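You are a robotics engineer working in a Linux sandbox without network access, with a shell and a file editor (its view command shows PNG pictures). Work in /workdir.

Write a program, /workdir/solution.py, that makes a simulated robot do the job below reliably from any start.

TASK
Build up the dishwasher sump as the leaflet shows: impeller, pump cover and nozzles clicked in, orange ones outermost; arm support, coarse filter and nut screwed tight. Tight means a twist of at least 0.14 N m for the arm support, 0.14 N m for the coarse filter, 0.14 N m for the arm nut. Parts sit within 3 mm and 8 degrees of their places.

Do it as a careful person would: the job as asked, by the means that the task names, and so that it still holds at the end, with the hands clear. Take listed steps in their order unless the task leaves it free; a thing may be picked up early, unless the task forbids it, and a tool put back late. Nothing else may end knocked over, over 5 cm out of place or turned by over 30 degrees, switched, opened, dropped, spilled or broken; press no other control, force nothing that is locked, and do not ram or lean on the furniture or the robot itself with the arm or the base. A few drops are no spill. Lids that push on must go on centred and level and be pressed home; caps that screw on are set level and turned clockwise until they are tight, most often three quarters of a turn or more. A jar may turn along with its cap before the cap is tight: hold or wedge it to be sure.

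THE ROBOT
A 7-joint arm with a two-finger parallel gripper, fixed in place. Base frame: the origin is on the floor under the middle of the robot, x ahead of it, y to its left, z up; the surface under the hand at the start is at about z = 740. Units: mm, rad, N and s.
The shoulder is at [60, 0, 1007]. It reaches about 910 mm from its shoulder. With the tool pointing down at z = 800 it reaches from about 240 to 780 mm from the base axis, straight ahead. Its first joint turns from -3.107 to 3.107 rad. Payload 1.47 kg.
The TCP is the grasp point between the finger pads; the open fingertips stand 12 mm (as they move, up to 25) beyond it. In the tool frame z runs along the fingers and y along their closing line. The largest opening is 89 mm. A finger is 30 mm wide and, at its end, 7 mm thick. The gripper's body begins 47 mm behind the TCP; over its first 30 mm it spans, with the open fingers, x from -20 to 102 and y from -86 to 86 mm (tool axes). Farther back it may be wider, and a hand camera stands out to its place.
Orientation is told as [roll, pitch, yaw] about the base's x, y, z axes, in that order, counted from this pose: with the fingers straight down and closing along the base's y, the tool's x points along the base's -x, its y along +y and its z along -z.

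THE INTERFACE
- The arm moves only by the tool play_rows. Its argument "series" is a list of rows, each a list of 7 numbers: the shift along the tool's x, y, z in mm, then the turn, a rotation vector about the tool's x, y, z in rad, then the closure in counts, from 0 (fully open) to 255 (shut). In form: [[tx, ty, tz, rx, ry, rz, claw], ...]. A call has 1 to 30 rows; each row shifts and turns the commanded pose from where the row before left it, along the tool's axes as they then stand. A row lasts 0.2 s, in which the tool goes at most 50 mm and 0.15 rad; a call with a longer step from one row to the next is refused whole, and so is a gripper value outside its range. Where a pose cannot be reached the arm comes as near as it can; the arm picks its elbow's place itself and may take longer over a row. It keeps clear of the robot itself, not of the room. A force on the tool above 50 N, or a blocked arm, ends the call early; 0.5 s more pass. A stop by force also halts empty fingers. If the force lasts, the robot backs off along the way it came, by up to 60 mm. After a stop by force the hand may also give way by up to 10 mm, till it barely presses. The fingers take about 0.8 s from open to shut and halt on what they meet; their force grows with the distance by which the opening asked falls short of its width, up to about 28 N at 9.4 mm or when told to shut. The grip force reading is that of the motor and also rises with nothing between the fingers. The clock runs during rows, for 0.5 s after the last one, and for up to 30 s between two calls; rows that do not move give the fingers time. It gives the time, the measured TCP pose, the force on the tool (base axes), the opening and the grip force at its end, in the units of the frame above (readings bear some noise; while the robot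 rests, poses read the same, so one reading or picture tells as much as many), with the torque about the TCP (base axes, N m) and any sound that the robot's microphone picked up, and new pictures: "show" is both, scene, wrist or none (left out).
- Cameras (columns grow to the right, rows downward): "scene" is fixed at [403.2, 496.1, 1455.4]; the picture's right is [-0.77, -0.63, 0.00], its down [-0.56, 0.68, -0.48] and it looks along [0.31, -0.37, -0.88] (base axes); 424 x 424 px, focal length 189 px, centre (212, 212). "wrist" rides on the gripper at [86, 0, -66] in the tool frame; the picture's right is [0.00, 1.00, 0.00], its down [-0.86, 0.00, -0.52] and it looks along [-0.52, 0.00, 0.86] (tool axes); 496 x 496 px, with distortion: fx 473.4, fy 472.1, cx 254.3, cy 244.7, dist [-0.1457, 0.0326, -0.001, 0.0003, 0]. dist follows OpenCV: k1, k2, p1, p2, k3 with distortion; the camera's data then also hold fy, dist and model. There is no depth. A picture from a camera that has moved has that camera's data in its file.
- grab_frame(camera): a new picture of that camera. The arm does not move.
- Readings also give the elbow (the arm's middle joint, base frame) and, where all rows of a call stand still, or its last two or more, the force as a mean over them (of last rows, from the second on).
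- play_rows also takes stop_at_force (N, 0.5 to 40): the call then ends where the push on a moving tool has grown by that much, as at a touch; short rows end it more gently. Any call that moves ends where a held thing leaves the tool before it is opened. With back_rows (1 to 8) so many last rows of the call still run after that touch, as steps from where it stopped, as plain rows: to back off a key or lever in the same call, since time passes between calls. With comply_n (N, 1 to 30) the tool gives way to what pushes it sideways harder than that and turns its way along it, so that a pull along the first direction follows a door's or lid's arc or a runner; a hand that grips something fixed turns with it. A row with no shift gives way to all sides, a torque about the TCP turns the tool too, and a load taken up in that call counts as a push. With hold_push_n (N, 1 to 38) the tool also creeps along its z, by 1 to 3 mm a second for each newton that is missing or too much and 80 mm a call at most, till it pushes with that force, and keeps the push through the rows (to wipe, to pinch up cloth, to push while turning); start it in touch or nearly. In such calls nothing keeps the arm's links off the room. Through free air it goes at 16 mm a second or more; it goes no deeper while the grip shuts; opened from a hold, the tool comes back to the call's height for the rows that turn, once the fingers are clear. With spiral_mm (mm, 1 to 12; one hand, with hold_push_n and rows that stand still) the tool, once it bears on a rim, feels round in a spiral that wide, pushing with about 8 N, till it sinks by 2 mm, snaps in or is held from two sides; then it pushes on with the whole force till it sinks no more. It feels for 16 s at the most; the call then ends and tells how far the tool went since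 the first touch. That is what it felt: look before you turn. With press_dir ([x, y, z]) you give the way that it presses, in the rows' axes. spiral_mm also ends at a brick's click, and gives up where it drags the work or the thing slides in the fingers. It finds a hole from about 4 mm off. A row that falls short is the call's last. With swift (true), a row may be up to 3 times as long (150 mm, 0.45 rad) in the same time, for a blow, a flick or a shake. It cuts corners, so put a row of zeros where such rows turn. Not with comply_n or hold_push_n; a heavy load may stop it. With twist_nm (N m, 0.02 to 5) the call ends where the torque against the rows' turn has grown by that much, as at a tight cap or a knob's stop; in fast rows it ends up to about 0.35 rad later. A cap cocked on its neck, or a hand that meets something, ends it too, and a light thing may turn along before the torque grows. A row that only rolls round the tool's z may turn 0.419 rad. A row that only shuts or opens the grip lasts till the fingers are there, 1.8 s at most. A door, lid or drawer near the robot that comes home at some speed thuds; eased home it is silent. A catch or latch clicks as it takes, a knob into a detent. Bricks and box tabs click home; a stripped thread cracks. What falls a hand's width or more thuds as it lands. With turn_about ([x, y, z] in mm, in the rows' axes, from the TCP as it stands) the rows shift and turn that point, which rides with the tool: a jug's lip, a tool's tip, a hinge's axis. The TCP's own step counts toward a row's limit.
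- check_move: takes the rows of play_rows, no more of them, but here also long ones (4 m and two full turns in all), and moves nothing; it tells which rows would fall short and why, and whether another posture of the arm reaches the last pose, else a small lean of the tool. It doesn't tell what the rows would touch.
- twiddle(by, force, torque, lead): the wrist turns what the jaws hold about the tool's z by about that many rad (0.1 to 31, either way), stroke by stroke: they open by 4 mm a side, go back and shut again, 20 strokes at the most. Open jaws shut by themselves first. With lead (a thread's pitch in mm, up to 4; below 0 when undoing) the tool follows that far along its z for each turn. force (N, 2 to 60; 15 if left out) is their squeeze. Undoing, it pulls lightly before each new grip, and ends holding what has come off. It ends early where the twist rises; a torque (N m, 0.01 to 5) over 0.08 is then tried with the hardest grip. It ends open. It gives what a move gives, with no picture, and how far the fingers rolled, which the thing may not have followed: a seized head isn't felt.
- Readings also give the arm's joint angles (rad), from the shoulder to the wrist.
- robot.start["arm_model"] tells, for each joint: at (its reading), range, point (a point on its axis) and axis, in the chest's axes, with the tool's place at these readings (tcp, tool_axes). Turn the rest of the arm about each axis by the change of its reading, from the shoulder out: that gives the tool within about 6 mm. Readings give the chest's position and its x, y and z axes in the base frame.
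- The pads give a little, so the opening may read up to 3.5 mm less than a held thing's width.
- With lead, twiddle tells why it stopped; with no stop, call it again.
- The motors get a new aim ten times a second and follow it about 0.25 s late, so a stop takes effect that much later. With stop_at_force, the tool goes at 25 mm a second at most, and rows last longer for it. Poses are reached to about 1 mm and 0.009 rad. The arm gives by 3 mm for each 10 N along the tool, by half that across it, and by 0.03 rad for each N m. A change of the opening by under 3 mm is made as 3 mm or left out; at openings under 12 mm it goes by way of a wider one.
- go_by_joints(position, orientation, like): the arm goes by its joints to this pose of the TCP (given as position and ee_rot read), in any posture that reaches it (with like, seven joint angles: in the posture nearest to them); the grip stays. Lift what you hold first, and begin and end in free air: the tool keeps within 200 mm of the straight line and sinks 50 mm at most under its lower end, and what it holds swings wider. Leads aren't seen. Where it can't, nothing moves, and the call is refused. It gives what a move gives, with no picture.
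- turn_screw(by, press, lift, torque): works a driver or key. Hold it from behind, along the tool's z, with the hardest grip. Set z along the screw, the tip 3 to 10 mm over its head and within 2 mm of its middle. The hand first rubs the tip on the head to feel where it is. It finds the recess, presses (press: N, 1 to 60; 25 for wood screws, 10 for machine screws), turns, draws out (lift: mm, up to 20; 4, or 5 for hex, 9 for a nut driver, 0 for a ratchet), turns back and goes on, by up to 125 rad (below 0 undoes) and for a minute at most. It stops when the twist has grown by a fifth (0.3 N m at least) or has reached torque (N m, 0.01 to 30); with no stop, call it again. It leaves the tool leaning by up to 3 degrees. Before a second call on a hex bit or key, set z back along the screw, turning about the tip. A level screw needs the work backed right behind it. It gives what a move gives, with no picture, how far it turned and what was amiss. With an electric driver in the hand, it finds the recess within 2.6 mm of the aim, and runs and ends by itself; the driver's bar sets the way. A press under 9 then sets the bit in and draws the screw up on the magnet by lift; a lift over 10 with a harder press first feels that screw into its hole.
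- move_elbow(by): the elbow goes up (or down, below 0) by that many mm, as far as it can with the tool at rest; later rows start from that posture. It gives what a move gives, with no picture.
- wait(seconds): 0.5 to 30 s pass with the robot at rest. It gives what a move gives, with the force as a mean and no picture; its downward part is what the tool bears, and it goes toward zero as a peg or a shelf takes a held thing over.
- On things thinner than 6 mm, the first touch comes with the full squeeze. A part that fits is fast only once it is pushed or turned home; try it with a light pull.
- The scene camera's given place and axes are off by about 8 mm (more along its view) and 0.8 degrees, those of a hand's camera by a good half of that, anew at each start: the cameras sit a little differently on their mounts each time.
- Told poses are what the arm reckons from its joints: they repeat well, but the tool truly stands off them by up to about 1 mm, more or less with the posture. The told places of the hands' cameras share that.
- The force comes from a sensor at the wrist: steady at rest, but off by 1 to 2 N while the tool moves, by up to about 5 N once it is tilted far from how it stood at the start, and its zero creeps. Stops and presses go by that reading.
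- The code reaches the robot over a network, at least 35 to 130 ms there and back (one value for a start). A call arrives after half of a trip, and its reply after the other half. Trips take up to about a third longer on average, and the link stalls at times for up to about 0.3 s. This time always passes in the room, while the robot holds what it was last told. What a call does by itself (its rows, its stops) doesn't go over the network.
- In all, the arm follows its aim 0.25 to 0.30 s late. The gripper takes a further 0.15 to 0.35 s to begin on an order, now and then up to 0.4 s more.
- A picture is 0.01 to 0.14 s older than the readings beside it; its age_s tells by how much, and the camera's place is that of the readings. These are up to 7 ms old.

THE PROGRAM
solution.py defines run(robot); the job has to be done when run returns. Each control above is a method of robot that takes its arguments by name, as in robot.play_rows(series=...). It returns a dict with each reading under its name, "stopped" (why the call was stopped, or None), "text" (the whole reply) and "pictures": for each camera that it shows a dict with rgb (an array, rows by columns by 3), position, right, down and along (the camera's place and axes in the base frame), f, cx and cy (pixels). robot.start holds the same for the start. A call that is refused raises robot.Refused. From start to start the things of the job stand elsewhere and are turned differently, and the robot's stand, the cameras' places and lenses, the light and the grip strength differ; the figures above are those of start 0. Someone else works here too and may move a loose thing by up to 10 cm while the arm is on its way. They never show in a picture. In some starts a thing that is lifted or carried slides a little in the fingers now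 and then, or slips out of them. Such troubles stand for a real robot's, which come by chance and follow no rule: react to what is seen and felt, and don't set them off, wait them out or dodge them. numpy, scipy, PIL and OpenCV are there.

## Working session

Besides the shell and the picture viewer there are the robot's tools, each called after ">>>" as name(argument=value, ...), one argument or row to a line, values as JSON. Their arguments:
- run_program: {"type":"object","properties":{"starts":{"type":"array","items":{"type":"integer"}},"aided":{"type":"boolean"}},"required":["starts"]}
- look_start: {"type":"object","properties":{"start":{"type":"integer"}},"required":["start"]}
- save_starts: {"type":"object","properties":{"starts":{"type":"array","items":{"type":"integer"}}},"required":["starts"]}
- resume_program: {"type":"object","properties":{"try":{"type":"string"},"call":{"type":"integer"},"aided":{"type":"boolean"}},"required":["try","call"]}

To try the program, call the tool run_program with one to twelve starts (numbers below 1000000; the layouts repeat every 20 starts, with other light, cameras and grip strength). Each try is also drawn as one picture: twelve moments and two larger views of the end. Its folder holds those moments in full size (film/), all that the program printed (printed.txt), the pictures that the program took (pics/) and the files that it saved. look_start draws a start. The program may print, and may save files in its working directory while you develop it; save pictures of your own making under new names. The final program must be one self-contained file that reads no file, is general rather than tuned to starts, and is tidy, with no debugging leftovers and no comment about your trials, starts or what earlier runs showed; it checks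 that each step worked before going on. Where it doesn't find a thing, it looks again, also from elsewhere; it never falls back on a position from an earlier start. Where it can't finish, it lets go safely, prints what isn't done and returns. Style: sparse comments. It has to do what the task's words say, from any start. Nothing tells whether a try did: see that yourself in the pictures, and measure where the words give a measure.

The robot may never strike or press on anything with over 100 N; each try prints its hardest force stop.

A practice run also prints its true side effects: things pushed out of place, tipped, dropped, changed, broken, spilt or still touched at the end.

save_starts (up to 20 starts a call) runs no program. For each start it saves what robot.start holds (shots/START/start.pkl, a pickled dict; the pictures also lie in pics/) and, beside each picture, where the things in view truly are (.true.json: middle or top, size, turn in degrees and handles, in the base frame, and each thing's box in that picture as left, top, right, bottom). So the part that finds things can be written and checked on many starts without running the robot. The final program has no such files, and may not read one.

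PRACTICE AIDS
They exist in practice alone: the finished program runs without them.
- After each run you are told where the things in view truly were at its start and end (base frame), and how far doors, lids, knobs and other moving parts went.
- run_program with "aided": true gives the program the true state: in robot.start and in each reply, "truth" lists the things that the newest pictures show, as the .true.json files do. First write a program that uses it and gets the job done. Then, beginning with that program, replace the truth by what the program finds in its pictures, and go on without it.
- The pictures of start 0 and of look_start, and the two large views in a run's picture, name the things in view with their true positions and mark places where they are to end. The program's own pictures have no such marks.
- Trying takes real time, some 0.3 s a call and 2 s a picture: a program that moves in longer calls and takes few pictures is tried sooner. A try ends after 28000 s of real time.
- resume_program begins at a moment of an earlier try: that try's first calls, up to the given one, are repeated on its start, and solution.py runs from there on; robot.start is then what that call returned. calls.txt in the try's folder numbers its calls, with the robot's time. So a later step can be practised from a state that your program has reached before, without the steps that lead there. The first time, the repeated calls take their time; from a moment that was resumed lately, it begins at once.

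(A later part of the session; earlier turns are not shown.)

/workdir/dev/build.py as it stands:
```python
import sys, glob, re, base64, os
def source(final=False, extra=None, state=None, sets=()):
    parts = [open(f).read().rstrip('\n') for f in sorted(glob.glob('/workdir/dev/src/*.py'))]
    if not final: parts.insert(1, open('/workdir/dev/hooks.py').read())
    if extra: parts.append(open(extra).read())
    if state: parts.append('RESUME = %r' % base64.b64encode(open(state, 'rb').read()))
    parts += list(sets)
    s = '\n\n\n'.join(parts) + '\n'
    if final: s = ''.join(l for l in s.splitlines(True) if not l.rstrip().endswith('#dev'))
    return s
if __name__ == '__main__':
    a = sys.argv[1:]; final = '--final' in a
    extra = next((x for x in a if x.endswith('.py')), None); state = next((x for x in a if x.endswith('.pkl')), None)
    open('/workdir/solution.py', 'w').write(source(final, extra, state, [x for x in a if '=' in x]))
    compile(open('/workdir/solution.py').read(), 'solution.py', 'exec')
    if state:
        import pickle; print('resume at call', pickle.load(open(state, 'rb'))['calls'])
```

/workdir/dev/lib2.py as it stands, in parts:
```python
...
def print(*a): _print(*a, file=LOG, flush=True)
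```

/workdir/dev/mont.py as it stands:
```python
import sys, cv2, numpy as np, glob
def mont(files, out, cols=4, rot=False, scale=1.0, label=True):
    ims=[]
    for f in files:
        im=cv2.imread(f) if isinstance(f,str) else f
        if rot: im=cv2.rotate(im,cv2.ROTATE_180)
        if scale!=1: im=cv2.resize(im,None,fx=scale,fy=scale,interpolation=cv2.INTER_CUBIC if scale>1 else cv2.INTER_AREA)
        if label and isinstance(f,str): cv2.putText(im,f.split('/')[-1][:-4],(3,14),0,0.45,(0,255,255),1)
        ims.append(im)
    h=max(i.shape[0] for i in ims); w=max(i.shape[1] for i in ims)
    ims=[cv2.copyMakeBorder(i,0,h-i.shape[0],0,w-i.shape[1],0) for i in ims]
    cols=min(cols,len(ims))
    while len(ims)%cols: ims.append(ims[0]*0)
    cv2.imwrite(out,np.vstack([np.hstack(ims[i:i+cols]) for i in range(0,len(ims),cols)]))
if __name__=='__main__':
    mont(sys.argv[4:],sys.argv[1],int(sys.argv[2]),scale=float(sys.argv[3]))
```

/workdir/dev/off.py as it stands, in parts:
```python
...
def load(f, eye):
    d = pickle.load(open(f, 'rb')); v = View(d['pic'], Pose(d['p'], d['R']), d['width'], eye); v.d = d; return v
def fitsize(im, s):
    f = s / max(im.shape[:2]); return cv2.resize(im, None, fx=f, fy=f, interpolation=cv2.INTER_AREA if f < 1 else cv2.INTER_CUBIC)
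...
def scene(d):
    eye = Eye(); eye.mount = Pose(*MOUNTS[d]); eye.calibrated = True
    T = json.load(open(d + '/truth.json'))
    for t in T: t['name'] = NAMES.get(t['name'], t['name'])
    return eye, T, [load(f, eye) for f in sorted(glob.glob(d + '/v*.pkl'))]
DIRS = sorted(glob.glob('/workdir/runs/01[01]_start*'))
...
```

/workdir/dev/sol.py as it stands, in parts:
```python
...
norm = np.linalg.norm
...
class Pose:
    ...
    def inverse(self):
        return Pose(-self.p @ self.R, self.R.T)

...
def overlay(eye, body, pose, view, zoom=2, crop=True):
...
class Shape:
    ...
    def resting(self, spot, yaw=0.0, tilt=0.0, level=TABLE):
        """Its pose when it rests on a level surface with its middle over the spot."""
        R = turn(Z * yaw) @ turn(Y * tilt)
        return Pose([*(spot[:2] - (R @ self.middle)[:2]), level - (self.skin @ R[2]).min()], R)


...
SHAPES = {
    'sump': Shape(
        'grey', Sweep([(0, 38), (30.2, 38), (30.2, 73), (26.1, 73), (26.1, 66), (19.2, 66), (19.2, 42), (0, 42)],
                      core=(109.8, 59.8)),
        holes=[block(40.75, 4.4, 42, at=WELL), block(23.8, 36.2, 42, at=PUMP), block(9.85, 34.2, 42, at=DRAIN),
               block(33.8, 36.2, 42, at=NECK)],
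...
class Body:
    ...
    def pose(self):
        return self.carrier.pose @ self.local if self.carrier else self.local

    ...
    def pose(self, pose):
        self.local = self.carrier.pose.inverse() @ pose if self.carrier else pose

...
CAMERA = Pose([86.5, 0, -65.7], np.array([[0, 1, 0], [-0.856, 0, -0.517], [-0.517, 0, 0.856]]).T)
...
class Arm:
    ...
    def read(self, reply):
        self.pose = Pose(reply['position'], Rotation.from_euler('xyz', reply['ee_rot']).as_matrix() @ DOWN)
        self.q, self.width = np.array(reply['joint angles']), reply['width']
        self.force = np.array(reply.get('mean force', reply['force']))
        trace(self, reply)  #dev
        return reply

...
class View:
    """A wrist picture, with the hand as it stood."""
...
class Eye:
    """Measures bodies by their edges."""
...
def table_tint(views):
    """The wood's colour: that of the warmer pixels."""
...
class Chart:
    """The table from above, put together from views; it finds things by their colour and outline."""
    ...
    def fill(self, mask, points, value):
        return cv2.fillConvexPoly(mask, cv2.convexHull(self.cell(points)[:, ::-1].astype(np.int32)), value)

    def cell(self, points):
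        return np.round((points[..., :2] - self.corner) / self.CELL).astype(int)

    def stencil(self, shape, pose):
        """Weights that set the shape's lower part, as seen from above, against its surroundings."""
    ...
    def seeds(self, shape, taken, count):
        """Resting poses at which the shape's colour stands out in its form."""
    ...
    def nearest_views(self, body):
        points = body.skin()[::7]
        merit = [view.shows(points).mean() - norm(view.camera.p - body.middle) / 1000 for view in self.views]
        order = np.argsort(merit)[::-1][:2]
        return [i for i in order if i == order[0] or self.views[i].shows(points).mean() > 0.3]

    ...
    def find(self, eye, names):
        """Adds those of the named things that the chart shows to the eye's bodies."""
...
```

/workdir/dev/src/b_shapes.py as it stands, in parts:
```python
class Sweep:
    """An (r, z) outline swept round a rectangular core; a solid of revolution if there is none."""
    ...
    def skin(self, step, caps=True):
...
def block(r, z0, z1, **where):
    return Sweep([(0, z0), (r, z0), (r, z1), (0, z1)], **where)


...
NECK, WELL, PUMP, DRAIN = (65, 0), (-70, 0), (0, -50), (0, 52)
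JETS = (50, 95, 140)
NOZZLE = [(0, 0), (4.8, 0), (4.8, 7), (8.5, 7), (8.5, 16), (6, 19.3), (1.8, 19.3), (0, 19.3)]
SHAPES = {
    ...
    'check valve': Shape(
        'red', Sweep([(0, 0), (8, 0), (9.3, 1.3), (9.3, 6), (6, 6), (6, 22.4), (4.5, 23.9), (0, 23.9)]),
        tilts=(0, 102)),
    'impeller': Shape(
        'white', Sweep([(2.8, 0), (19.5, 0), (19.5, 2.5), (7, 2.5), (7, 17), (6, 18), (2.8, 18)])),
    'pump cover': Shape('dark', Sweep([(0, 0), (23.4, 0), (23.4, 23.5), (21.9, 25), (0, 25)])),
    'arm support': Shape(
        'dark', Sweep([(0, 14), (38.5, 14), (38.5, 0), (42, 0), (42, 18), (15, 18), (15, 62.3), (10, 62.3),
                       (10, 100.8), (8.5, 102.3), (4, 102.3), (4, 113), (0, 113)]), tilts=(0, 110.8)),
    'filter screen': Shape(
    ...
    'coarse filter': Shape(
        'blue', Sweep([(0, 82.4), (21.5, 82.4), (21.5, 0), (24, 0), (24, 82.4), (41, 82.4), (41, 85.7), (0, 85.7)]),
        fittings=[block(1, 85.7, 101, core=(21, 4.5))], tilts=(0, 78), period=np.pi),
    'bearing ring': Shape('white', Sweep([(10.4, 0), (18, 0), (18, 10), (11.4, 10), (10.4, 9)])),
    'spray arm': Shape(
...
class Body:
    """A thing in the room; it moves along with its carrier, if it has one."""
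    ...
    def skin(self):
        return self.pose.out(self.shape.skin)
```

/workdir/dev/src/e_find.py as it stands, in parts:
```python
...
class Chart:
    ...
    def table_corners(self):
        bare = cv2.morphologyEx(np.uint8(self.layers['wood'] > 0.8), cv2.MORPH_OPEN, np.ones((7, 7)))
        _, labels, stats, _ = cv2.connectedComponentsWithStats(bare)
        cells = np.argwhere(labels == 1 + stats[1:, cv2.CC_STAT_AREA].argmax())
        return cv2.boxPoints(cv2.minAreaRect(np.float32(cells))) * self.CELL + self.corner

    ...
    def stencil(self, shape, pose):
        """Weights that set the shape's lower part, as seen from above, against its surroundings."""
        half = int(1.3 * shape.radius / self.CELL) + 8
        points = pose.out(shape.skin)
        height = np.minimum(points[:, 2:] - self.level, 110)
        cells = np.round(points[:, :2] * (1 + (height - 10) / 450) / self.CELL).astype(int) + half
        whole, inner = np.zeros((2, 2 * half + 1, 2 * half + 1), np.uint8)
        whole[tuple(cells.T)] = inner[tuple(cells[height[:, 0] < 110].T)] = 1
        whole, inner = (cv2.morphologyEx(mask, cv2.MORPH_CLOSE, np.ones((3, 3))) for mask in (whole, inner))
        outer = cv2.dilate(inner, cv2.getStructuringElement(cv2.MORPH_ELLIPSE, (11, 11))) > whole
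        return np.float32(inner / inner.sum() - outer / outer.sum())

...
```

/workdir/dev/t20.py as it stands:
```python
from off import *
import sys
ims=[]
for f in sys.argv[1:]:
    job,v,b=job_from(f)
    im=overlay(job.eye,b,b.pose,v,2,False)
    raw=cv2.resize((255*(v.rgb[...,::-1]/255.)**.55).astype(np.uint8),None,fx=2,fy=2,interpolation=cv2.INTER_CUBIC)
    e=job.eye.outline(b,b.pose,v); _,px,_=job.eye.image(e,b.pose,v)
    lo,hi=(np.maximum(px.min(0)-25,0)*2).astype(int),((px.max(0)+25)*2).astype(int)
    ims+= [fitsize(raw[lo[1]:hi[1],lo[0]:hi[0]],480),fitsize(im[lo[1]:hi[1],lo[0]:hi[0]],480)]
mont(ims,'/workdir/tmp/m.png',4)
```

```bash
cd /workdir; cat runs/015_start42/log.txt | cut -c1-200 | head -60; ls runs/015_start42 runs/015_start42/pics | head -70; cat dev/t10.py; cat dev/mock.py
```

```text
[1 1]    . play_ {'series': 1} p [362.9, 283.0, 1120.0] F [-0.1  0.  -0.4] T [0.01, -0.02, 0.0] w 88.8   
[1 1] way 2 1138.6225524210306 [ 0.77 -0.2  -0.02  1.82 -0.    1.52 -2.39]
[2 4]    . play_ {'series': 13, 'show': 'wrist'} p [-4.3, 365.4, 1138.5] F [-0.39 -0.07 -0.31] T [0.01, 0.01, 0.0] w 88.8   
[2 4] way 2 1138.6225524210306 [ 0.87 -0.79  0.53  2.19  0.53  1.34 -0.46]
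[3 6]    . play_ {'series': 8, 'show': 'wrist'} p [235.0, 327.8, 1139.0] F [ 0.44  0.15 -1.11] T [0.03, -0.06, -0.02] w 88.8   
[3 6] way 2 1138.6225524210306 [ 0.53 -0.68  0.36  2.21  0.32  1.25 -0.28]
[4 8]    . play_ {'series': 8, 'show': 'wrist'} p [399.5, 150.6, 1138.3] F [-0.08 -0.04 -1.76] T [-0.01, -0.12, -0.03] w 88.8   
[4 8] way 2 1138.6225524210308 [ 0.17 -0.64  0.17  2.22  0.14  1.21 -0.12]
[5 11]    . play_ {'series': 8, 'show': 'wrist'} p [420.5, -90.5, 1138.8] F [-0.67 -0.3  -1.52] T [-0.04, -0.12, -0.01] w 88.8   
[5 11] way 2 1138.6225524210306 [-0.16 -0.62 -0.06  2.22 -0.05  1.2   0.04]
[6 13]    . play_ {'series': 8, 'show': 'wrist'} p [288.5, -292.8, 1138.7] F [-0.79 -0.34 -1.09] T [-0.04, -0.09, 0.01] w 88.8   
[6 13] way 2 1129.0549910480681 [-0.5  -0.66 -0.27  2.21 -0.23  1.23  0.2 ]
[7 15]    . play_ {'series': 9, 'show': 'wrist'} p [423.7, -539.4, 1129.2] F [-0.04 -0.44 -1.32] T [-0.06, -0.13, 0.03] w 88.8   
[7 15] way 2 1129.0549910480681 [-0.52  0.22 -0.52  1.55  0.16  0.86 -0.1 ]
[8 18]    . play_ {'series': 9, 'show': 'wrist'} p [622.9, -324.8, 1129.6] F [-0.36  0.84 -2.36] T [-0.15, -0.22, -0.02] w 88.8   
[8 18] way 2 1129.0549910480681 [-0.25  0.2  -0.31  1.56  0.09  0.85 -0.05]
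[9 20]    . play_ {'series': 9, 'show': 'wrist'} p [708.4, -45.6, 1129.3] F [-0.44  0.96 -2.68] T [-0.08, -0.27, -0.05] w 88.8   
[9 20] way 2 1129.0549910480681 [ 0.01  0.19 -0.09  1.55  0.02  0.85 -0.01]
[10 23]    . play_ {'series': 9, 'show': 'wrist'} p [662.2, 242.6, 1129.7] F [-0.46  1.02 -2.77] T [0.01, -0.28, -0.07] w 88.8   
[10 23] way 2 1129.0549910480681 [ 0.27  0.18  0.12  1.57 -0.03  0.85  0.02]
[11 25]    . play_ {'series': 9, 'show': 'wrist'} p [494.6, 482.5, 1129.5] F [-0.61  1.14 -2.2 ] T [0.04, -0.13, -0.05] w 88.8   
[11 25] way 2 1129.0549910480681 [ 0.54  0.2   0.34  1.56 -0.1   0.86  0.07]
[12 27]    . play_ {'series': 9, 'show': 'wrist'} p [238.9, 623.9, 1129.5] F [-0.21  0.64 -1.51] T [0.02, -0.03, -0.02] w 88.8   
[12 27] way 2 1129.0549910480681 [ 0.81  0.22  0.55  1.55 -0.17  0.87  0.1 ]
[13 30]    . play_ {'series': 9, 'show': 'wrist'} p [-53.4, 639.4, 1129.9] F [-0.24  0.52 -0.61] T [-0.01, 0.06, 0.03] w 88.8   
[14 36]    . play_ {'series': 1} p [-53.7, 638.4, 1130.2] F [ 0.4  0.4 -0.4] T [0.0, 0.05, 0.03] w 88.8   
[14 36] way 2 1138.6225524210306 [ 1.09  0.24  0.75  1.56 -0.24  0.87  0.15]
[15 40]    . play_ {'series': 9, 'show': 'wrist'} p [-79.2, 343.8, 1138.9] F [ 0.02 -0.61 -0.13] T [-0.01, -0.05, -0.03] w 88.8   
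[15 40] way 2 1138.6225524210306 [ 1.99 -0.62 -0.02  2.22 -0.02  1.2   0.02]
[16 42]    . play_ {'series': 8, 'show': 'wrist'} p [162.7, 356.8, 1139.0] F [ 0.24  0.27 -0.87] T [-0.02, -0.07, -0.02] w 88.8   
[16 42] way 2 1138.6225524210306 [ 1.66 -0.65 -0.24  2.21 -0.21  1.22  0.18]
[17 44]    . play_ {'series': 8, 'show': 'wrist'} p [360.8, 217.0, 1139.3] F [-0.28  0.06 -1.68] T [-0.05, -0.13, -0.04] w 88.8   
[17 44] way 2 1138.6225524210306 [ 1.31 -0.72 -0.44  2.2  -0.4   1.28  0.35]
[18 46]    . play_ {'series': 8, 'show': 'wrist'} p [432.0, -14.0, 1138.9] F [-0.63 -0.11 -1.79] T [-0.05, -0.18, -0.01] w 88.8   
[18 46] way 2 1138.6225524210306 [ 0.94 -0.83 -0.58  2.18 -0.59  1.38  0.51]
[19 48]    . play_ {'series': 8, 'show': 'wrist'} p [344.8, -240.1, 1138.9] F [-0.86 -0.33 -1.23] T [-0.06, -0.1, 0.0] w 88.8   
[19 48] way 2 1129.0549910480681 [ 0.55 -0.97 -0.66  2.15 -0.77  1.53  0.67]
[20 51]    . play_ {'series': 9, 'show': 'wrist'} p [527.7, -452.8, 1128.7] F [-0.05 -0.49 -1.88] T [-0.13, -0.19, 0.02] w 88.8   
[20 51] way 2 1129.0549910480681 [ 1.32 -0.71 -1.58  1.49 -0.96  1.14  0.5 ]
[21 53]    . play_ {'series': 9, 'show': 'wrist'} p [678.2, -201.8, 1129.1] F [-0.58  1.02 -2.45] T [-0.11, -0.31, -0.03] w 88.8   
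[21 53] way 2 1129.0549910480684 [ 1.76 -0.71 -1.58  1.5  -0.96  1.13  0.5 ]
[22 56]    . play_ {'series': 9, 'show': 'wrist'} p [703.4, 89.7, 1129.4] F [-0.76  1.25 -2.78] T [-0.05, -0.29, -0.06] w 88.8   
[22 56] unwind [ 2.22 -0.7  -1.59  1.49 -0.95  1.13  0.5 ]
[23 58]    . play_ {'series': 6} p [525.1, 63.9, 1120.4] F [-1.72  0.84 -3.  ] T [-0.09, -0.25, -0.08] w 88.8   
[24 60]    . go_by [ 0.14 -0.03 -0.    1.75  0.    1.42 -0.  ] p [525.7, 65.3, 1079.8] F [-0.4 -0.1  0.1] T [0.0, -0.07, 0.0] w 88.8   
[24 60] way 2 1129.0549910480681 [ 0.18 -0.03 -0.04  1.75  0.    1.42 -0.  ]
[25 63]    . play_ {'series': 10, 'show': 'wrist'} p [598.8, 363.4, 1128.9] F [-0.24  1.4  -2.24] T [0.02, -0.23, -0.07] w 88.8   
[25 63] way 2 1129.0549910480681 [ 0.42  0.19  0.19  1.56 -0.05  0.85  0.04]
[26 65]    . play_ {'series': 9, 'show': 'wrist'} p [385.1, 562.9, 1128.8] F [-0.6   0.94 -2.03] T [0.04, -0.09, -0.04] w 88.8   
[26 65] way 2 1129.0549910480681 [ 0.68  0.2   0.41  1.56 -0.12  0.86  0.07]
[27 68]    . play_ {'series': 9, 'show': 'wrist'} p [105.2, 648.0, 1128.3] F [-0.53  0.72 -0.97] T [0.01, -0.03, -0.02] w 88.8   
[27 68] way 2 1129.0549910480681 [ 0.96  0.23  0.62  1.55 -0.2   0.87  0.12]
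[28 70]    . play_ {'series': 9, 'show': 'wrist'} p [-183.3, 601.5, 1128.1] F [-0.29  0.4  -0.1 ] T [-0.07, 0.02, 0.02] w 88.8   
[29 76]    . play_ {'series': 1} p [-183.2, 601.6, 1126.8] F [0.  0.4 0.1] T [-0.06, -0.01, 0.01] w 88.8   
[29 76] way 2 1138.6225524210306 [ 1.25  0.26  0.81  1.56 -0.27  0.87  0.16]
[30 78]    . play_ {'series': 10, 'show': 'wrist'} p [53.5, 370.7, 1137.4] F [ 0.11 -0.37 -0.49] T [-0.04, -0.04, 0.0] w 88.8   
[30 78] way 2 1138.6225524210306 [ 1.02 -0.69  0.37  2.21  0.34  1.25 -0.29]
[31 81]    . play_ {'series': 8, 'show': 'wrist'} p [284.0, 295.4, 1138.0] F [ 0.06  0.11 -1.13] T [0.01, -0.09, -0.02] w 88.8   
[31 81] way 2 1138.6225524210306 [ 0.67 -0.64  0.17  2.22  0.15  1.21 -0.13]
[32 83]    . play_ {'series': 8, 'show': 'wrist'} p [419.4, 95.3, 1138.1] F [-0.56  0.02 -1.6 ] T [-0.06, -0.19, -0.04] w 88.8   
runs/015_start42:
calls.txt
film
film.png
log.txt
pics
printed.txt
solution.py

runs/015_start42/pics:
000_scene.json
000_scene.png
000_wrist.json
000_wrist.png
002_wrist.json
002_wrist.png
003_wrist.json
003_wrist.png
005_wrist.json
005_wrist.png
006_wrist.json
006_wrist.png
007_wrist.json
007_wrist.png
009_wrist.json
009_wrist.png
010_wrist.json
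010_wrist.png
011_wrist.json
011_wrist.png
013_wrist.json
013_wrist.png
014_wrist.json
014_wrist.png
015_wrist.json
015_wrist.png
017_wrist.json
017_wrist.png
020_wrist.json
020_wrist.png
021_wrist.json
021_wrist.png
023_wrist.json
023_wrist.png
024_wrist.json
024_wrist.png
025_wrist.json
025_wrist.png
027_wrist.json
027_wrist.png
028_wrist.json
028_wrist.png
029_wrist.json
029_wrist.png
033_wrist.json
033_wrist.png
035_wrist.json
035_wrist.png
036_wrist.json
036_wrist.png
037_wrist.json
037_wrist.png
041_wrist.json
041_wrist.png
042_wrist.json
042_wrist.png
043_wrist.json
043_wrist.png
045_wrist.json
045_wrist.png
from off import *
for d in DIRS:
    eye, T, V = scene(d); eye.mount = Pose(); eye.calibrated = False; sol.SEEN.clear(); t0=time.time()
    B = Chart(V, table_tint(V), 740).find(eye, ['sump']); t = [t for t in T if t['name'] == 'sump'][0]
    print(d[-2:], B[0].middle - t['centre'], '%.0f' % np.degrees(wrap(B[0].pose.yaw - np.radians(t['yaw']))), np.sort([m for _, m, _ in sol.SEEN])[::-1][:3], '%.1f'%(time.time()-t0))
from off import *
import traceback
L = pickle.load(open('/workdir/tmp/layouts.pkl', 'rb'))
class Fake:
    class Refused(Exception): pass
    def __init__(s, k):
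        s.start = pickle.load(open(f'/workdir/shots/{k}/start.pkl', 'rb')); s.chain = Chain(s.start); s.q = np.array(s.start['joint angles']); s.pose = s.chain.forward(s.q)[0]; s.t = 0; s.w = OPEN; s.n = 0; s.notes = []
    def reply(s): s.n += 1; return dict(t=s.t, position=s.pose.p.round(2).tolist(), ee_rot=Rotation.from_matrix(s.pose.R @ DOWN).as_euler('xyz'), width=s.w, force=[0, 0, 0], ft_torque=[0, 0, 0], stopped=None, text='', **{'joint angles': s.q})
    def play_rows(s, series, **o):
        assert len(series) <= 30
        for r in series:
            assert norm(r[:3]) <= 50 and (norm(r[3:6]) <= 0.15 or (not any(r[:5]) and abs(r[5]) < .419)), r
            s.pose = s.pose @ Pose(r[:3], turn(r[3:6])); q = s.chain.solve(s.pose, s.q); s.t += 0.2
            if q is None: s.notes.append('noik@%s' % STEPS[min(s.job.done, len(STEPS) - 1)].part)
            else: s.q = q
            s.w = OPEN - .35 * r[6] if r[6] < 255 else s.next_width
        s.t += .6; return s.reply()
    def go_by_joints(s, position, orientation, like):
        s.q = np.array(like); s.pose = s.chain.forward(s.q)[0]; s.t += 3; s.notes.append('jump@%s' % STEPS[s.job.done].part); return s.reply()
sol.log = lambda *a: None; sol.PROBE = False; sol.checkpoint = lambda j: None; sol.report = lambda *a: None
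class MJob(Job):
    def look(s, r=None): return None
    def measure(s, b, v): return True
    def measure_load(s, v): return 1
    def measure_base(s, *a): return 1
    def screw(s, *a): pass
    def close_on(s, b, g): s.arm.robot.next_width = g.hold.width; s.picks += 1; return super().close_on(b, g)
if __name__ == '__main__':
  for k in map(int, sys.argv[1:]):
    r = Fake(k); job = r.job = MJob(r); job.picks = 0; t0 = time.time()
    job.eye.bodies = [Body(n, Pose(p, R)) for n, p, R in L[k]['bodies']]; job.chart = Chart.__new__(Chart); job.chart.table = L[k]['table']; job.eye.calibrated = True
    job.eye.fit = lambda body, *a, **k: (body.pose, 1.0)
    if k == 19: b = min(job.named('blue nozzle'), key=lambda b: norm(b.middle - job.named('coarse filter')[0].middle)); b.pose = b.shape.resting(np.array([415., 314]))
    B = job.eye.bodies; job.eye.bodies = []; n = len(job.survey()); job.eye.bodies = B
    try: job.work(); res = 'ok'
    except Trouble as t: res = 'FAIL %s: %s %s' % (STEPS[job.done].part, t, [f.name for f in traceback.extract_tb(t.__traceback__)][2:])
    print(k, res, 'views', n, 'picks', job.picks, 'calls', r.n, 'sim %.0f' % r.t, 'cpu %.0f' % (time.time() - t0), sorted(set(r.notes)), flush=True)
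```

```bash
cd /workdir/dev; cat ../runs/015_start42/pics/002_wrist.json | cut -c1-600; cat >> off.py <<'EOF'
def pic_views(run, eye, first=1, count=12, width=88.8):
    out = []
    for f in sorted(glob.glob(run + '/pics/*_wrist.json'))[first:first + count]:
        j = json.load(open(f)); pic = dict(j); pic['rgb'] = cv2.imread(f[:-4] + 'png')[..., ::-1].copy()
        cam = Pose(j['position'], Rotation.from_matrix(np.array([j['right'], j['down'], j['along']]).T).as_matrix())
        out.append(View(pic, cam @ CAMERA.inverse(), width, eye))
    return out
EOF
cat > t21.py <<'EOF'
from off import *
eye = Eye(); V = pic_views(sys.argv[1], eye); wood = table_tint(V); print(wood)
c = Chart(V, wood, 740); B = c.find(eye, ['sump', 'leaflet'])
for b, m, ok in sol.SEEN: print(b.name, b.middle, np.degrees(b.pose.yaw).round(), round(m, 2))
L = c.layers; im = np.dstack([L['grey'], L['wood'], L['dark']]); 
ims = [fitsize((255 * im).astype(np.uint8), 500)]
for b, m, ok in sorted(sol.SEEN, key=lambda s: -s[1] - (s[0].name == 'sump'))[:2]:
    eye.bodies = []; ims.append(overlay(eye, b, b.pose, V[c.nearest_views(b)[0]], 1, False))
mont(ims, '/workdir/tmp/m.png', 3)
EOF
export OMP_NUM_THREADS=1 OPENBLAS_NUM_THREADS=1; python3 t21.py ../runs/015_start42
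```

```text
{"position": [-13.9, 422.4, 1229.9], "right": [0.9846, 0.1745, -0.0014], "down": [0.1715, -0.9661, 0.193], "along": [0.0324, -0.1903, -0.9812], "f": 473.4, "cx": 254.3, "cy": 244.7, "fy": 472.1, "dist": [-0.1457, 0.0326, -0.001, 0.0003, 0], "model": "radial", "age_s": 0.1}
[0.45 0.02 4.57]
sump [ 98.6  713.56 774.06] 137.0 0.2
sump [ 98.31 703.29 775.76] -43.0 0.19
sump [153.19 735.06 774.73] 88.0 0.09
sump [ 64.21 655.57 778.27] -173.0 0.07
sump [153.43 730.88 776.8 ] -88.0 0.07
sump [212.78 672.69 776.86] -167.0 0.06
sump [223.15 666.54 773.76] 4.0 0.06
sump [ 69.9 644.4 777.3] 16.0 0.05
leaflet [406.08 721.46 870.63] -132.0 0.77
leaflet [476.31 334.97 870.63] 40.0 0.45
leaflet [397.77 429.34 869.81] 40.0 0.41
leaflet [412.84 729.24 878.15] 48.0 0.37
leaflet [ 23.77 767.68 870.52] -133.0 0.25
leaflet [477.22 285.12 869.32] -134.0 0.22
leaflet [358.12 406.18 871.21] -141.0 0.21
leaflet [ 55.38 808.03 865.94] 47.0 0.08
```

View /workdir/tmp/m.png

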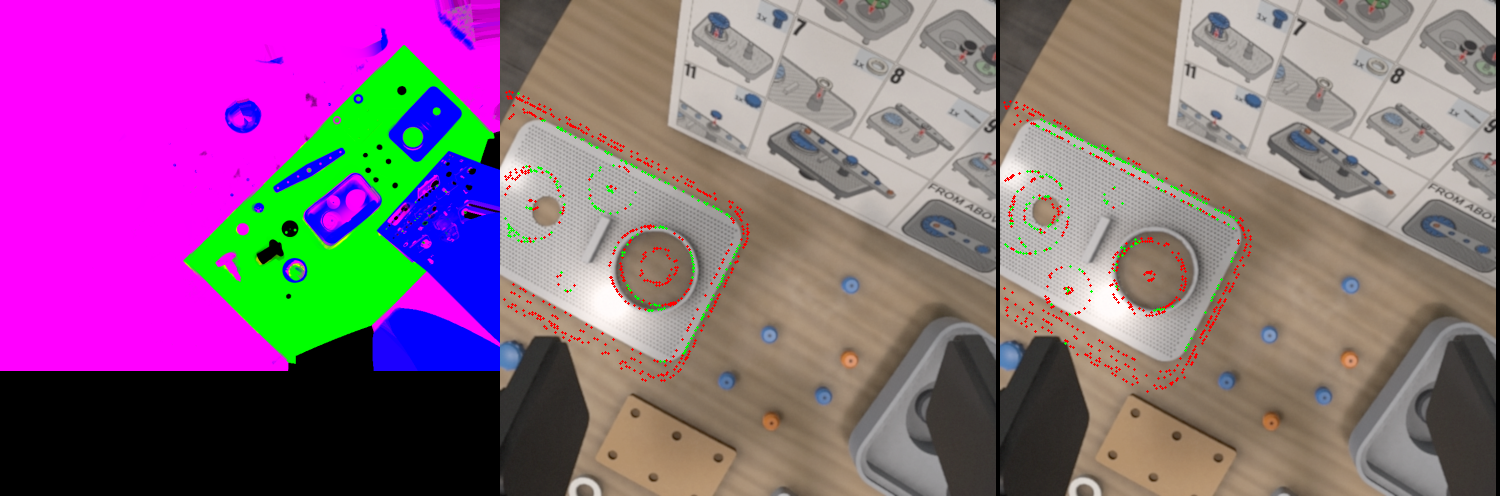

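```bash
cd /workdir/dev; python3 - <<'EOF'
import re
p='src/e_find.py'; s=open(p).read()
s=s.replace("""        _, labels, stats, _ = cv2.connectedComponentsWithStats(bare)
        cells = np.argwhere(labels == 1 + stats[1:, cv2.CC_STAT_AREA].argmax())
""","""        labels = cv2.connectedComponents(cv2.dilate(bare, np.ones((31, 31))))[1] * bare
        cells = np.argwhere(labels == np.bincount(labels[labels > 0]).argmax())
""")
open(p,'w').write(s)
p='src/b_shapes.py'; s=open(p).read()
s=s.replace("""Sweep([(0, 0), (8, 0), (9.3, 1.3), (9.3, 6), (6, 6), (6, 22.4), (4.5, 23.9), (0, 23.9)]),
        tilts=(0, 102)),""","""Sweep([(0, 0), (9.3, 0), (9.3, 6.8), (6, 6.8), (6, 22.4), (4.5, 23.9), (0, 23.9)]), tilts=(0, 101)),""")
s=s.replace("""Sweep([(0, 14), (38.5, 14), (38.5, 0), (42, 0), (42, 18), (15, 18), (15, 62.3), (10, 62.3),
                       (10, 100.8), (8.5, 102.3), (4, 102.3), (4, 113), (0, 113)]), tilts=(0, 110.8)),""","""Sweep([(0, 13.4), (38.8, 13.4), (38.8, 1), (39.9, 0), (42, 0), (42, 16.5), (40.5, 18), (15, 18),
                       (15, 62.8), (10, 62.8), (10, 101), (8.3, 102.7), (4, 102.7), (4, 112), (2.9, 113.3), (0, 113.3)]),
        tilts=(0, 110.8)),""")
s=s.replace("(2.8, 0), (19.5, 0), (19.5, 2.5), (7, 2.5), (7, 17), (6, 18), (2.8, 18)","(2.8, 0), (19.7, 0), (19.7, 2.4), (7, 2.4), (7, 17), (6, 17.9), (2.8, 17.9)")
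s=s.replace("(23.4, 23.5), (21.9, 25), (0, 25)","(23.4, 23.4), (22, 24.9), (0, 24.9)")
s=s.replace("(0, 82.4), (21.5, 82.4), (21.5, 0), (24, 0), (24, 82.4), (41, 82.4), (41, 85.7), (0, 85.7)","(0, 82.8), (21.5, 82.8), (21.5, 0), (24, 0), (24, 82.8), (40.8, 82.8), (40.8, 85.7), (0, 85.7)")
s=s.replace("block(1, 85.7, 101, core=(21, 4.5))","block(1, 85.7, 101.2, core=(21, 4.4))")
s=s.replace("(10.4, 0), (18, 0), (18, 10), (11.4, 10), (10.4, 9)","(10.5, 0), (18, 0), (18, 10), (11.5, 10), (10.5, 9)")
s=s.replace("NOZZLE = [(0, 0), (4.8, 0), (4.8, 7)","NOZZLE = [(0, 0), (4, 0), (4.8, 1), (4.8, 7)")
open(p,'w').write(s)
EOF
export OMP_NUM_THREADS=1 OPENBLAS_NUM_THREADS=1; python3 t21.py ../runs/015_start42 | head -4; cat > t22.py <<'EOF'
from off import *
for d in DIRS:
    eye, T, V = scene(d); c = Chart(V, table_tint(V), 740); t = c.table
    print(d[-2:], sorted([round(norm(t[0]-t[1])), round(norm(t[1]-t[2]))]), end='; ')
L = pickle.load(open('/workdir/tmp/layouts.pkl', 'rb'))
print()
for k in L if isinstance(L, dict) else range(len(L)):
    B = {n: Body(n, Pose(p, R)) for n, p, R in L[k]['bodies']}; s = B['sump'].pose; lf = B['leaflet'].skin(); lf = lf[lf[:, 2] > 880]
    print(k, [round(norm(lf[:, :2] - s.out(np.r_[c, 0.])[:2], axis=1).min()) for c in (NECK, WELL)], [round(norm(s.out(np.r_[c, 0.])[:2] - [60, 0])) for c in (NECK, WELL)], end='; ')
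EOF
python3 t22.py; python3 t20.py ../runs/015_start47/o0{79,82}.pkl
```

```text
[0.45 0.02 4.57]
sump [ 98.6  713.56 774.06] 137.0 0.2
sump [ 98.31 703.29 775.76] -43.0 0.19
sump [153.19 735.06 774.73] 88.0 0.09
20 [696, 1266]; 21 [730, 1286]; 22 [700, 1206]; 23 [695, 1254]; 24 [692, 1200]; 25 [772, 1316]; 26 [778, 1270]; 27 [634, 1237]; 28 [722, 1359]; 29 [696, 1280]; 30 [716, 1277]; 31 [694, 1269]; 32 [632, 1199]; 33 [696, 1282]; 34 [704, 1336]; 35 [642, 1208]; 36 [695, 1212]; 37 [696, 1207]; 38 [712, 1290]; 39 [696, 1292]; 
0 [285, 234] [497, 490]; 1 [253, 206] [455, 470]; 2 [262, 223] [529, 546]; 3 [215, 202] [593, 562]; 4 [205, 335] [645, 511]; 5 [280, 276] [487, 486]; 6 [251, 221] [523, 528]; 7 [293, 270] [592, 615]; 8 [234, 204] [591, 664]; 9 [284, 265] [388, 423]; 10 [292, 286] [534, 546]; 11 [195, 202] [444, 477]; 12 [297, 289] [559, 559]; 13 [233, 232] [539, 589]; 14 [296, 284] [542, 567]; 15 [244, 224] [594, 656]; 16 [190, 198] [525, 571]; 17 [218, 353] [492, 357]; 18 [278, 283] [429, 425]; 19 [231, 223] [496, 504]; 
```

View /workdir/runs/015_start47/o082_seated_bluenozzle.jpg

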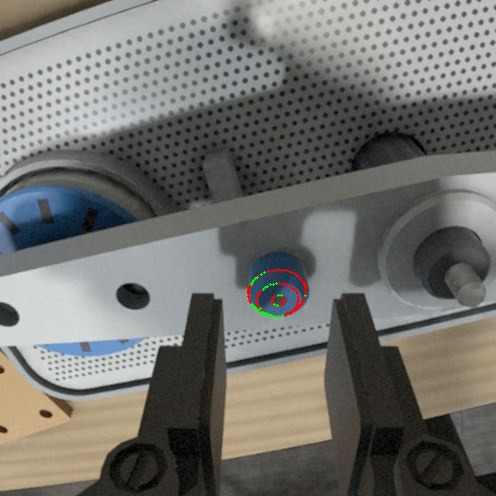

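```bash
cd /workdir/dev; cat > t23.py <<'EOF'
from off import *
eye = Eye(); V = pic_views(sys.argv[1], eye); wood = table_tint(V)
c = Chart(V, wood, 740); print(c.table, c.corner)
shape = SHAPES['sump']
yaws = np.arange(0, shape.period, np.pi / 18)
best = np.max([cv2.filter2D(c.layers['grey'], -1, c.stencil(shape, shape.resting(np.zeros(2), y, 0, 740)), borderType=cv2.BORDER_REPLICATE) for y in yaws], axis=0)
m = c.fill(np.zeros(best.shape, np.uint8), c.table, 1)
mont([fitsize((np.dstack([np.clip(best, 0, 1), m * .3, c.seen * .3]) * 255).astype(np.uint8), 500), fitsize((np.dstack([c.layers['wood'] > .8] * 3) * 255).astype(np.uint8), 500)], '/workdir/tmp/m.png', 2)
for p in c.seeds(shape, [], 4): print(p.p, np.degrees(p.yaw), best[tuple(c.cell(p.p))])
EOF
export OMP_NUM_THREADS=1 OPENBLAS_NUM_THREADS=1; python3 t23.py ../runs/015_start42
```

```text
[[-222.68  628.5 ]
 [ 629.1  -235.24]
 [1126.53  255.3 ]
 [ 274.75 1119.04]] [-389.68 -950.11]
[158.32 731.89 740.  ] 80.0 0.3168418
[158.32 731.89 740.  ] -100.0 0.3168418
[214.32 675.89 740.  ] 10.0 0.2954112
[214.32 675.89 740.  ] -170.00000000000003 0.2954112
[ 72.32 647.89 740.  ] 10.0 0.284903
[ 72.32 647.89 740.  ] -170.00000000000003 0.284903
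[ 96.32 705.89 740.  ] 140.0 0.2773522
[ 96.32 705.89 740.  ] -40.00000000000002 0.2773522
```

View /workdir/tmp/m.png

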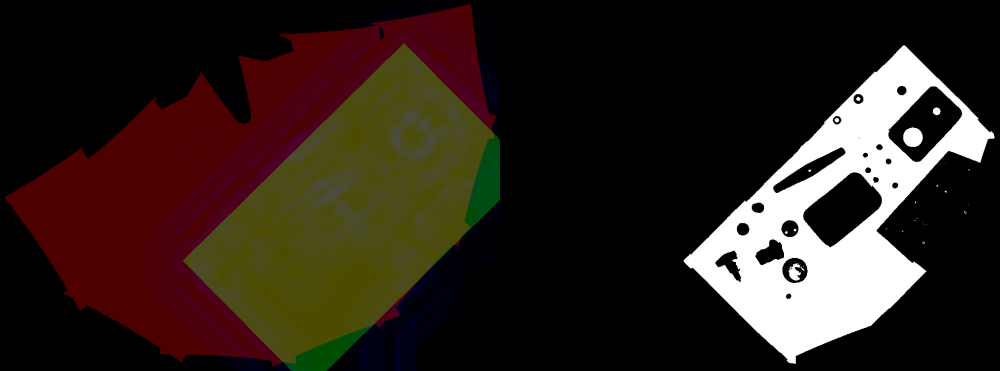

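```bash
cd /workdir/dev; cat > t24.py <<'EOF'
from off import *
c = Chart.__new__(Chart); c.level = 740; ims = []
for n, sh in SHAPES.items():
    for t in sh.tilts:
        s = c.stencil(sh, sh.resting(np.zeros(2), 0.7, t, 740)); ims.append(cv2.resize(np.dstack([s > 0, s * 0, s < 0]).astype(np.uint8) * 255, (150, 150), interpolation=cv2.INTER_NEAREST))
mont(ims, '/workdir/tmp/m.png', 8)
EOF
export OMP_NUM_THREADS=1 OPENBLAS_NUM_THREADS=1; python3 t24.py; cat t7.py
```

```text
from off import *
ALL = [n for n in SHAPES] + ['blue nozzle'] * 3 + ['orange nozzle']
for d in DIRS:
    if len(sys.argv) > 1 and d[-2:] not in sys.argv[1:]: continue
    eye, T, V = scene(d); t0 = time.time()
    ch = Chart(V, table_tint(V), 740); t1 = time.time(); sol.SEEN.clear()
    B = ch.find(eye, ALL); out = []
    for t in T:
        n = t['name'].replace('sump leaflet', 'leaflet'); c = [b for b in B if b.name == n]
        if not c: out.append('MISS %s %s' % (n, t['centre'])); continue
        b = min(c, key=lambda b: norm(b.middle - t['centre'])); e = norm((b.middle - t['centre'])[:2])
        dy = np.degrees(wrap(b.pose.yaw - np.radians(t['yaw']), b.shape.period)) if b.shape.period and not t['tilt'] else 0
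        tl = np.degrees(between(b.pose.axis, Z))
        if e > (25 if n == 'leaflet' else 4) or abs(dy) > 5 or (abs(tl - t['tilt']) > 5 and n != 'leaflet'): out.append('OFF %s %s e%.0f y%.0f t%.0f' % (n, t['centre'], e, dy, tl))
    M = {id(b): m for b, m, _ in sol.SEEN}
    low = sorted(B, key=lambda b: M[id(b)])[:3]
    false = sorted([(m, b.name) for b, m, _ in sol.SEEN if b not in B and all(norm(b.middle - o.middle) > b.shape.radius * .6 for o in B if o.name == b.name)])[::-1][:3]
    print(d[-2:], len(B), '%.1f %.1fs' % (t1 - t0, time.time() - t1), out, 'low', ['%s %.2f' % (b.name[-7:], M[id(b)]) for b in low], 'false', ['%s %.2f' % (n[-7:], m) for m, n in false], flush=True)
```

View /workdir/tmp/m.png

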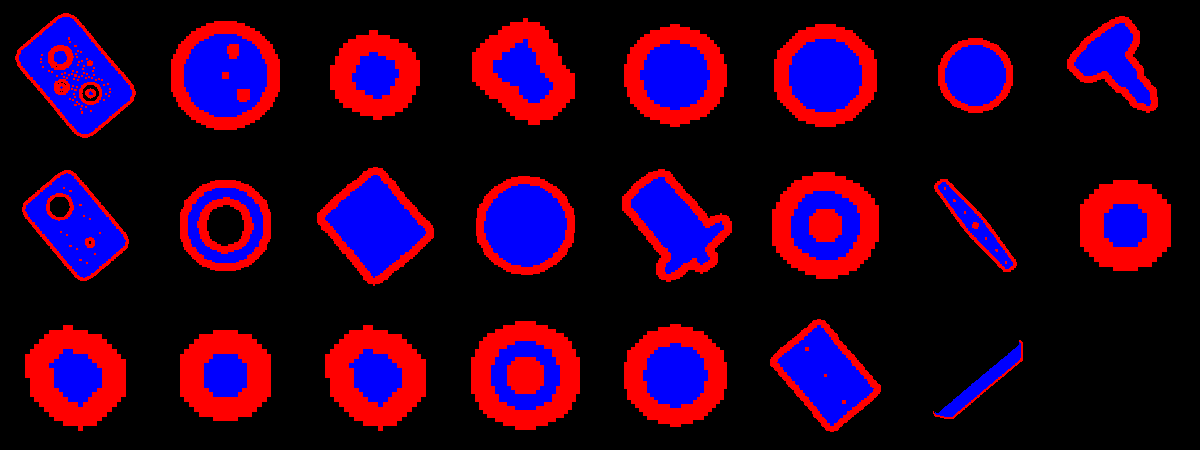

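```bash
cd /workdir/dev; cat >> t23.py <<'EOF'
for y in yaws[::2][:9]:
    st = c.stencil(shape, shape.resting(np.zeros(2), y, 0, 740)); h = st.shape[0] // 2
    i, j = c.cell(np.array([405., 385])); patch = c.layers['grey'][i - h:i + h + 1, j - h:j + h + 1]
    print(round(np.degrees(y)), (st * patch)[st > 0].sum().round(2), (st * patch)[st < 0].sum().round(2), (st > 0).sum(), (st < 0).sum(), best[i-10:i+10, j-10:j+10].max())
EOF
export OMP_NUM_THREADS=1 OPENBLAS_NUM_THREADS=1; python3 t23.py ../runs/015_start42 | tail -9; python3 -c "
import pickle; L=pickle.load(open('/workdir/tmp/layouts.pkl','rb')); print([b[1] for b in L[2]['bodies'] if b[0]=='sump'])"
```

```text
0 0.61 -0.58 13961 4598 0.23370431
20 0.56 -0.62 13866 4725 0.23370431
40 0.52 -0.66 13251 5333 0.23370431
60 0.56 -0.59 13525 5007 0.23370431
80 0.6 -0.57 13957 4648 0.23370431
100 0.62 -0.53 13957 4648 0.23370431
120 0.67 -0.54 13525 5007 0.23370431
140 0.67 -0.55 13251 5333 0.23370431
160 0.63 -0.6 13866 4725 0.23370431
[array([428.0659602 , 385.07541936, 740.        ])]
```

```bash
cd /workdir/dev; python3 - <<'EOF'
p='src/e_find.py'; s=open(p).read()
s=s.replace("""        whole, inner = (cv2.morphologyEx(mask, cv2.MORPH_CLOSE, np.ones((3, 3))) for mask in (whole, inner))
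""","""        whole, inner = (cv2.fillConvexPoly(mask, cv2.convexHull(cv2.findNonZero(mask)), 1) if shape.main.core.any()
                        else cv2.morphologyEx(mask, cv2.MORPH_CLOSE, np.ones((3, 3))) for mask in (whole, inner))
""")
open(p,'w').write(s)
EOF
export OMP_NUM_THREADS=1 OPENBLAS_NUM_THREADS=1; python3 t21.py ../runs/015_start42 | head -4; (python3 t7.py 20 21 22 23 24 25 26 27 28 29 > ../tmp/a.txt &  python3 t7.py 30 31 32 33 34 35 36 37 38 39 > ../tmp/b.txt; wait); cat ../tmp/a.txt ../tmp/b.txt; python3 t10.py
```

```text
[0.45 0.02 4.57]
sump [431.73 384.   772.5 ] -50.0 0.78
sump [431.77 384.04 772.59] 130.0 0.54
sump [465.31 676.98 776.41] 138.0 0.22
20 21 1.2 15.5s [] low [' nozzle 0.43', 'arm nut 0.55', 'ng ring 0.56'] false [' nozzle 0.47', ' nozzle 0.38', ' nozzle 0.35']
21 21 0.9 13.6s [] low ['ng ring 0.47', 'arm nut 0.50', ' filter 0.51'] false [' nozzle 0.36', ' nozzle 0.35', ' nozzle 0.31']
22 21 0.9 13.8s [] low ['support 0.53', ' filter 0.55', 'k valve 0.56'] false [' nozzle 0.47', ' nozzle 0.46', ' nozzle 0.40']
23 21 0.9 13.4s [] low [' nozzle 0.53', ' filter 0.53', ' nozzle 0.54'] false [' nozzle 0.37', ' nozzle 0.31', ' screen 0.29']
24 21 0.8 13.6s [] low [' nozzle 0.54', 'k valve 0.55', 'ng ring 0.55'] false [' nozzle 0.49', ' nozzle 0.48', ' nozzle 0.46']
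25 21 0.9 14.1s [] low [' nozzle 0.48', 'support 0.56', ' nozzle 0.58'] false [' nozzle 0.34', ' nozzle 0.34', ' nozzle 0.32']
26 21 0.8 13.6s [] low [' washer 0.56', 'support 0.57', 'mpeller 0.57'] false [' nozzle 0.36', ' nozzle 0.35', ' nozzle 0.33']
27 21 0.9 11.7s ['OFF blue nozzle [533.0, 450.0, 748.0] e3 y0 t0'] low [' nozzle 0.43', ' nozzle 0.51', ' nozzle 0.53'] false [' nozzle 0.52', ' nozzle 0.47', ' nozzle 0.47']
28 21 0.8 12.6s [] low ['p cover 0.46', ' filter 0.47', ' nozzle 0.48'] false ['leaflet 0.51', ' filter 0.38', ' screen 0.34']
29 21 0.8 13.4s ['OFF blue nozzle [235.0, 395.0, 748.0] e1 y0 t0'] low [' nozzle 0.46', ' nozzle 0.46', 'k valve 0.47'] false [' nozzle 0.34', ' nozzle 0.31', ' nozzle 0.30']
30 21 1.1 15.7s [] low [' washer 0.48', 'ng ring 0.51', ' nozzle 0.52'] false [' nozzle 0.37', ' nozzle 0.37', ' screen 0.33']
31 21 1.0 15.4s [] low ['mpeller 0.49', 'support 0.51', ' nozzle 0.52'] false [' nozzle 0.36', ' nozzle 0.35', ' nozzle 0.35']
32 21 0.9 13.4s [] low [' filter 0.47', 'mpeller 0.54', ' washer 0.58'] false [' nozzle 0.54', ' nozzle 0.45', ' nozzle 0.45']
33 21 0.9 14.0s [] low [' washer 0.39', ' nozzle 0.43', ' nozzle 0.45'] false [' nozzle 0.38', ' nozzle 0.35', ' nozzle 0.33']
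34 21 0.8 13.5s [] low ['k valve 0.53', ' filter 0.54', ' nozzle 0.54'] false [' nozzle 0.37', 'ng ring 0.36', ' nozzle 0.35']
35 21 0.8 13.2s [] low [' filter 0.57', 'k valve 0.57', ' washer 0.58'] false [' nozzle 0.47', ' nozzle 0.46', ' nozzle 0.46']
36 21 0.8 12.2s [] low [' nozzle 0.50', 'k valve 0.55', ' filter 0.59'] false [' nozzle 0.37', 'ng ring 0.33', ' nozzle 0.29']
37 21 0.8 12.8s ['OFF coarse filter [378.0, -312.0, 791.0] e1 y62 t0'] low [' filter 0.42', 'support 0.54', ' nozzle 0.55'] false [' nozzle 0.39', ' nozzle 0.39', ' nozzle 0.36']
38 21 0.8 13.2s [] low ['ng ring 0.48', 'mpeller 0.53', 'support 0.56'] false [' nozzle 0.38', ' nozzle 0.38', ' nozzle 0.31']
39 21 0.8 12.3s [] low ['mpeller 0.44', 'ng ring 0.44', 'p cover 0.44'] false [' nozzle 0.46', ' nozzle 0.44', ' nozzle 0.33']
20 [-3.54 11.77 -4.94] 1 [0.83 0.44 0.22] 2.9
21 [  0.4  -11.47  -5.02] 1 [0.89 0.61 0.2 ] 2.5
22 [-7.87  0.19  7.21] 0 [0.79 0.44 0.21] 2.7
23 [-1.13 -1.74 -7.26] 1 [0.87 0.57 0.18] 2.9
24 [-4.45  7.52 -3.26] 0 [0.77 0.54 0.18] 2.9
25 [ 0.68 -0.41  0.65] -0 [0.83 0.61 0.23] 2.8
26 [-4.46  6.73  5.09] 0 [0.77 0.28 0.21] 3.0
27 [ 0.15  6.19 -1.79] -0 [0.77 0.27 0.22] 2.7
28 [-1.38  2.32 -0.04] 0 [0.82 0.62 0.19] 2.8
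29 [-8.06 -0.34 -6.94] 1 [0.82 0.36 0.21] 2.7
30 [-2.4  -2.12  0.05] 0 [0.7  0.48 0.21] 2.8
31 [-3.37  3.94 -3.3 ] -0 [0.57 0.43 0.21] 2.8
32 [-0.51  0.41  4.34] 0 [0.87 0.6  0.19] 2.7
33 [ 7.58 -2.38  1.34] -0 [0.75 0.53 0.16] 2.8
34 [0.6  6.57 7.2 ] 0 [0.79 0.3  0.15] 2.8
35 [-1.27 -0.44 -7.43] -0 [0.89 0.5  0.16] 2.8
36 [-2.69  0.08 -4.8 ] 0 [0.82 0.4  0.13] 3.0
37 [ 6.66  0.72 -5.92] -0 [0.88 0.48 0.21] 2.8
38 [-0.83  4.91 -6.47] 0 [0.88 0.59 0.16] 2.8
39 [-1.12 -0.88  1.65] -1 [0.83 0.57 0.22] 2.7
```

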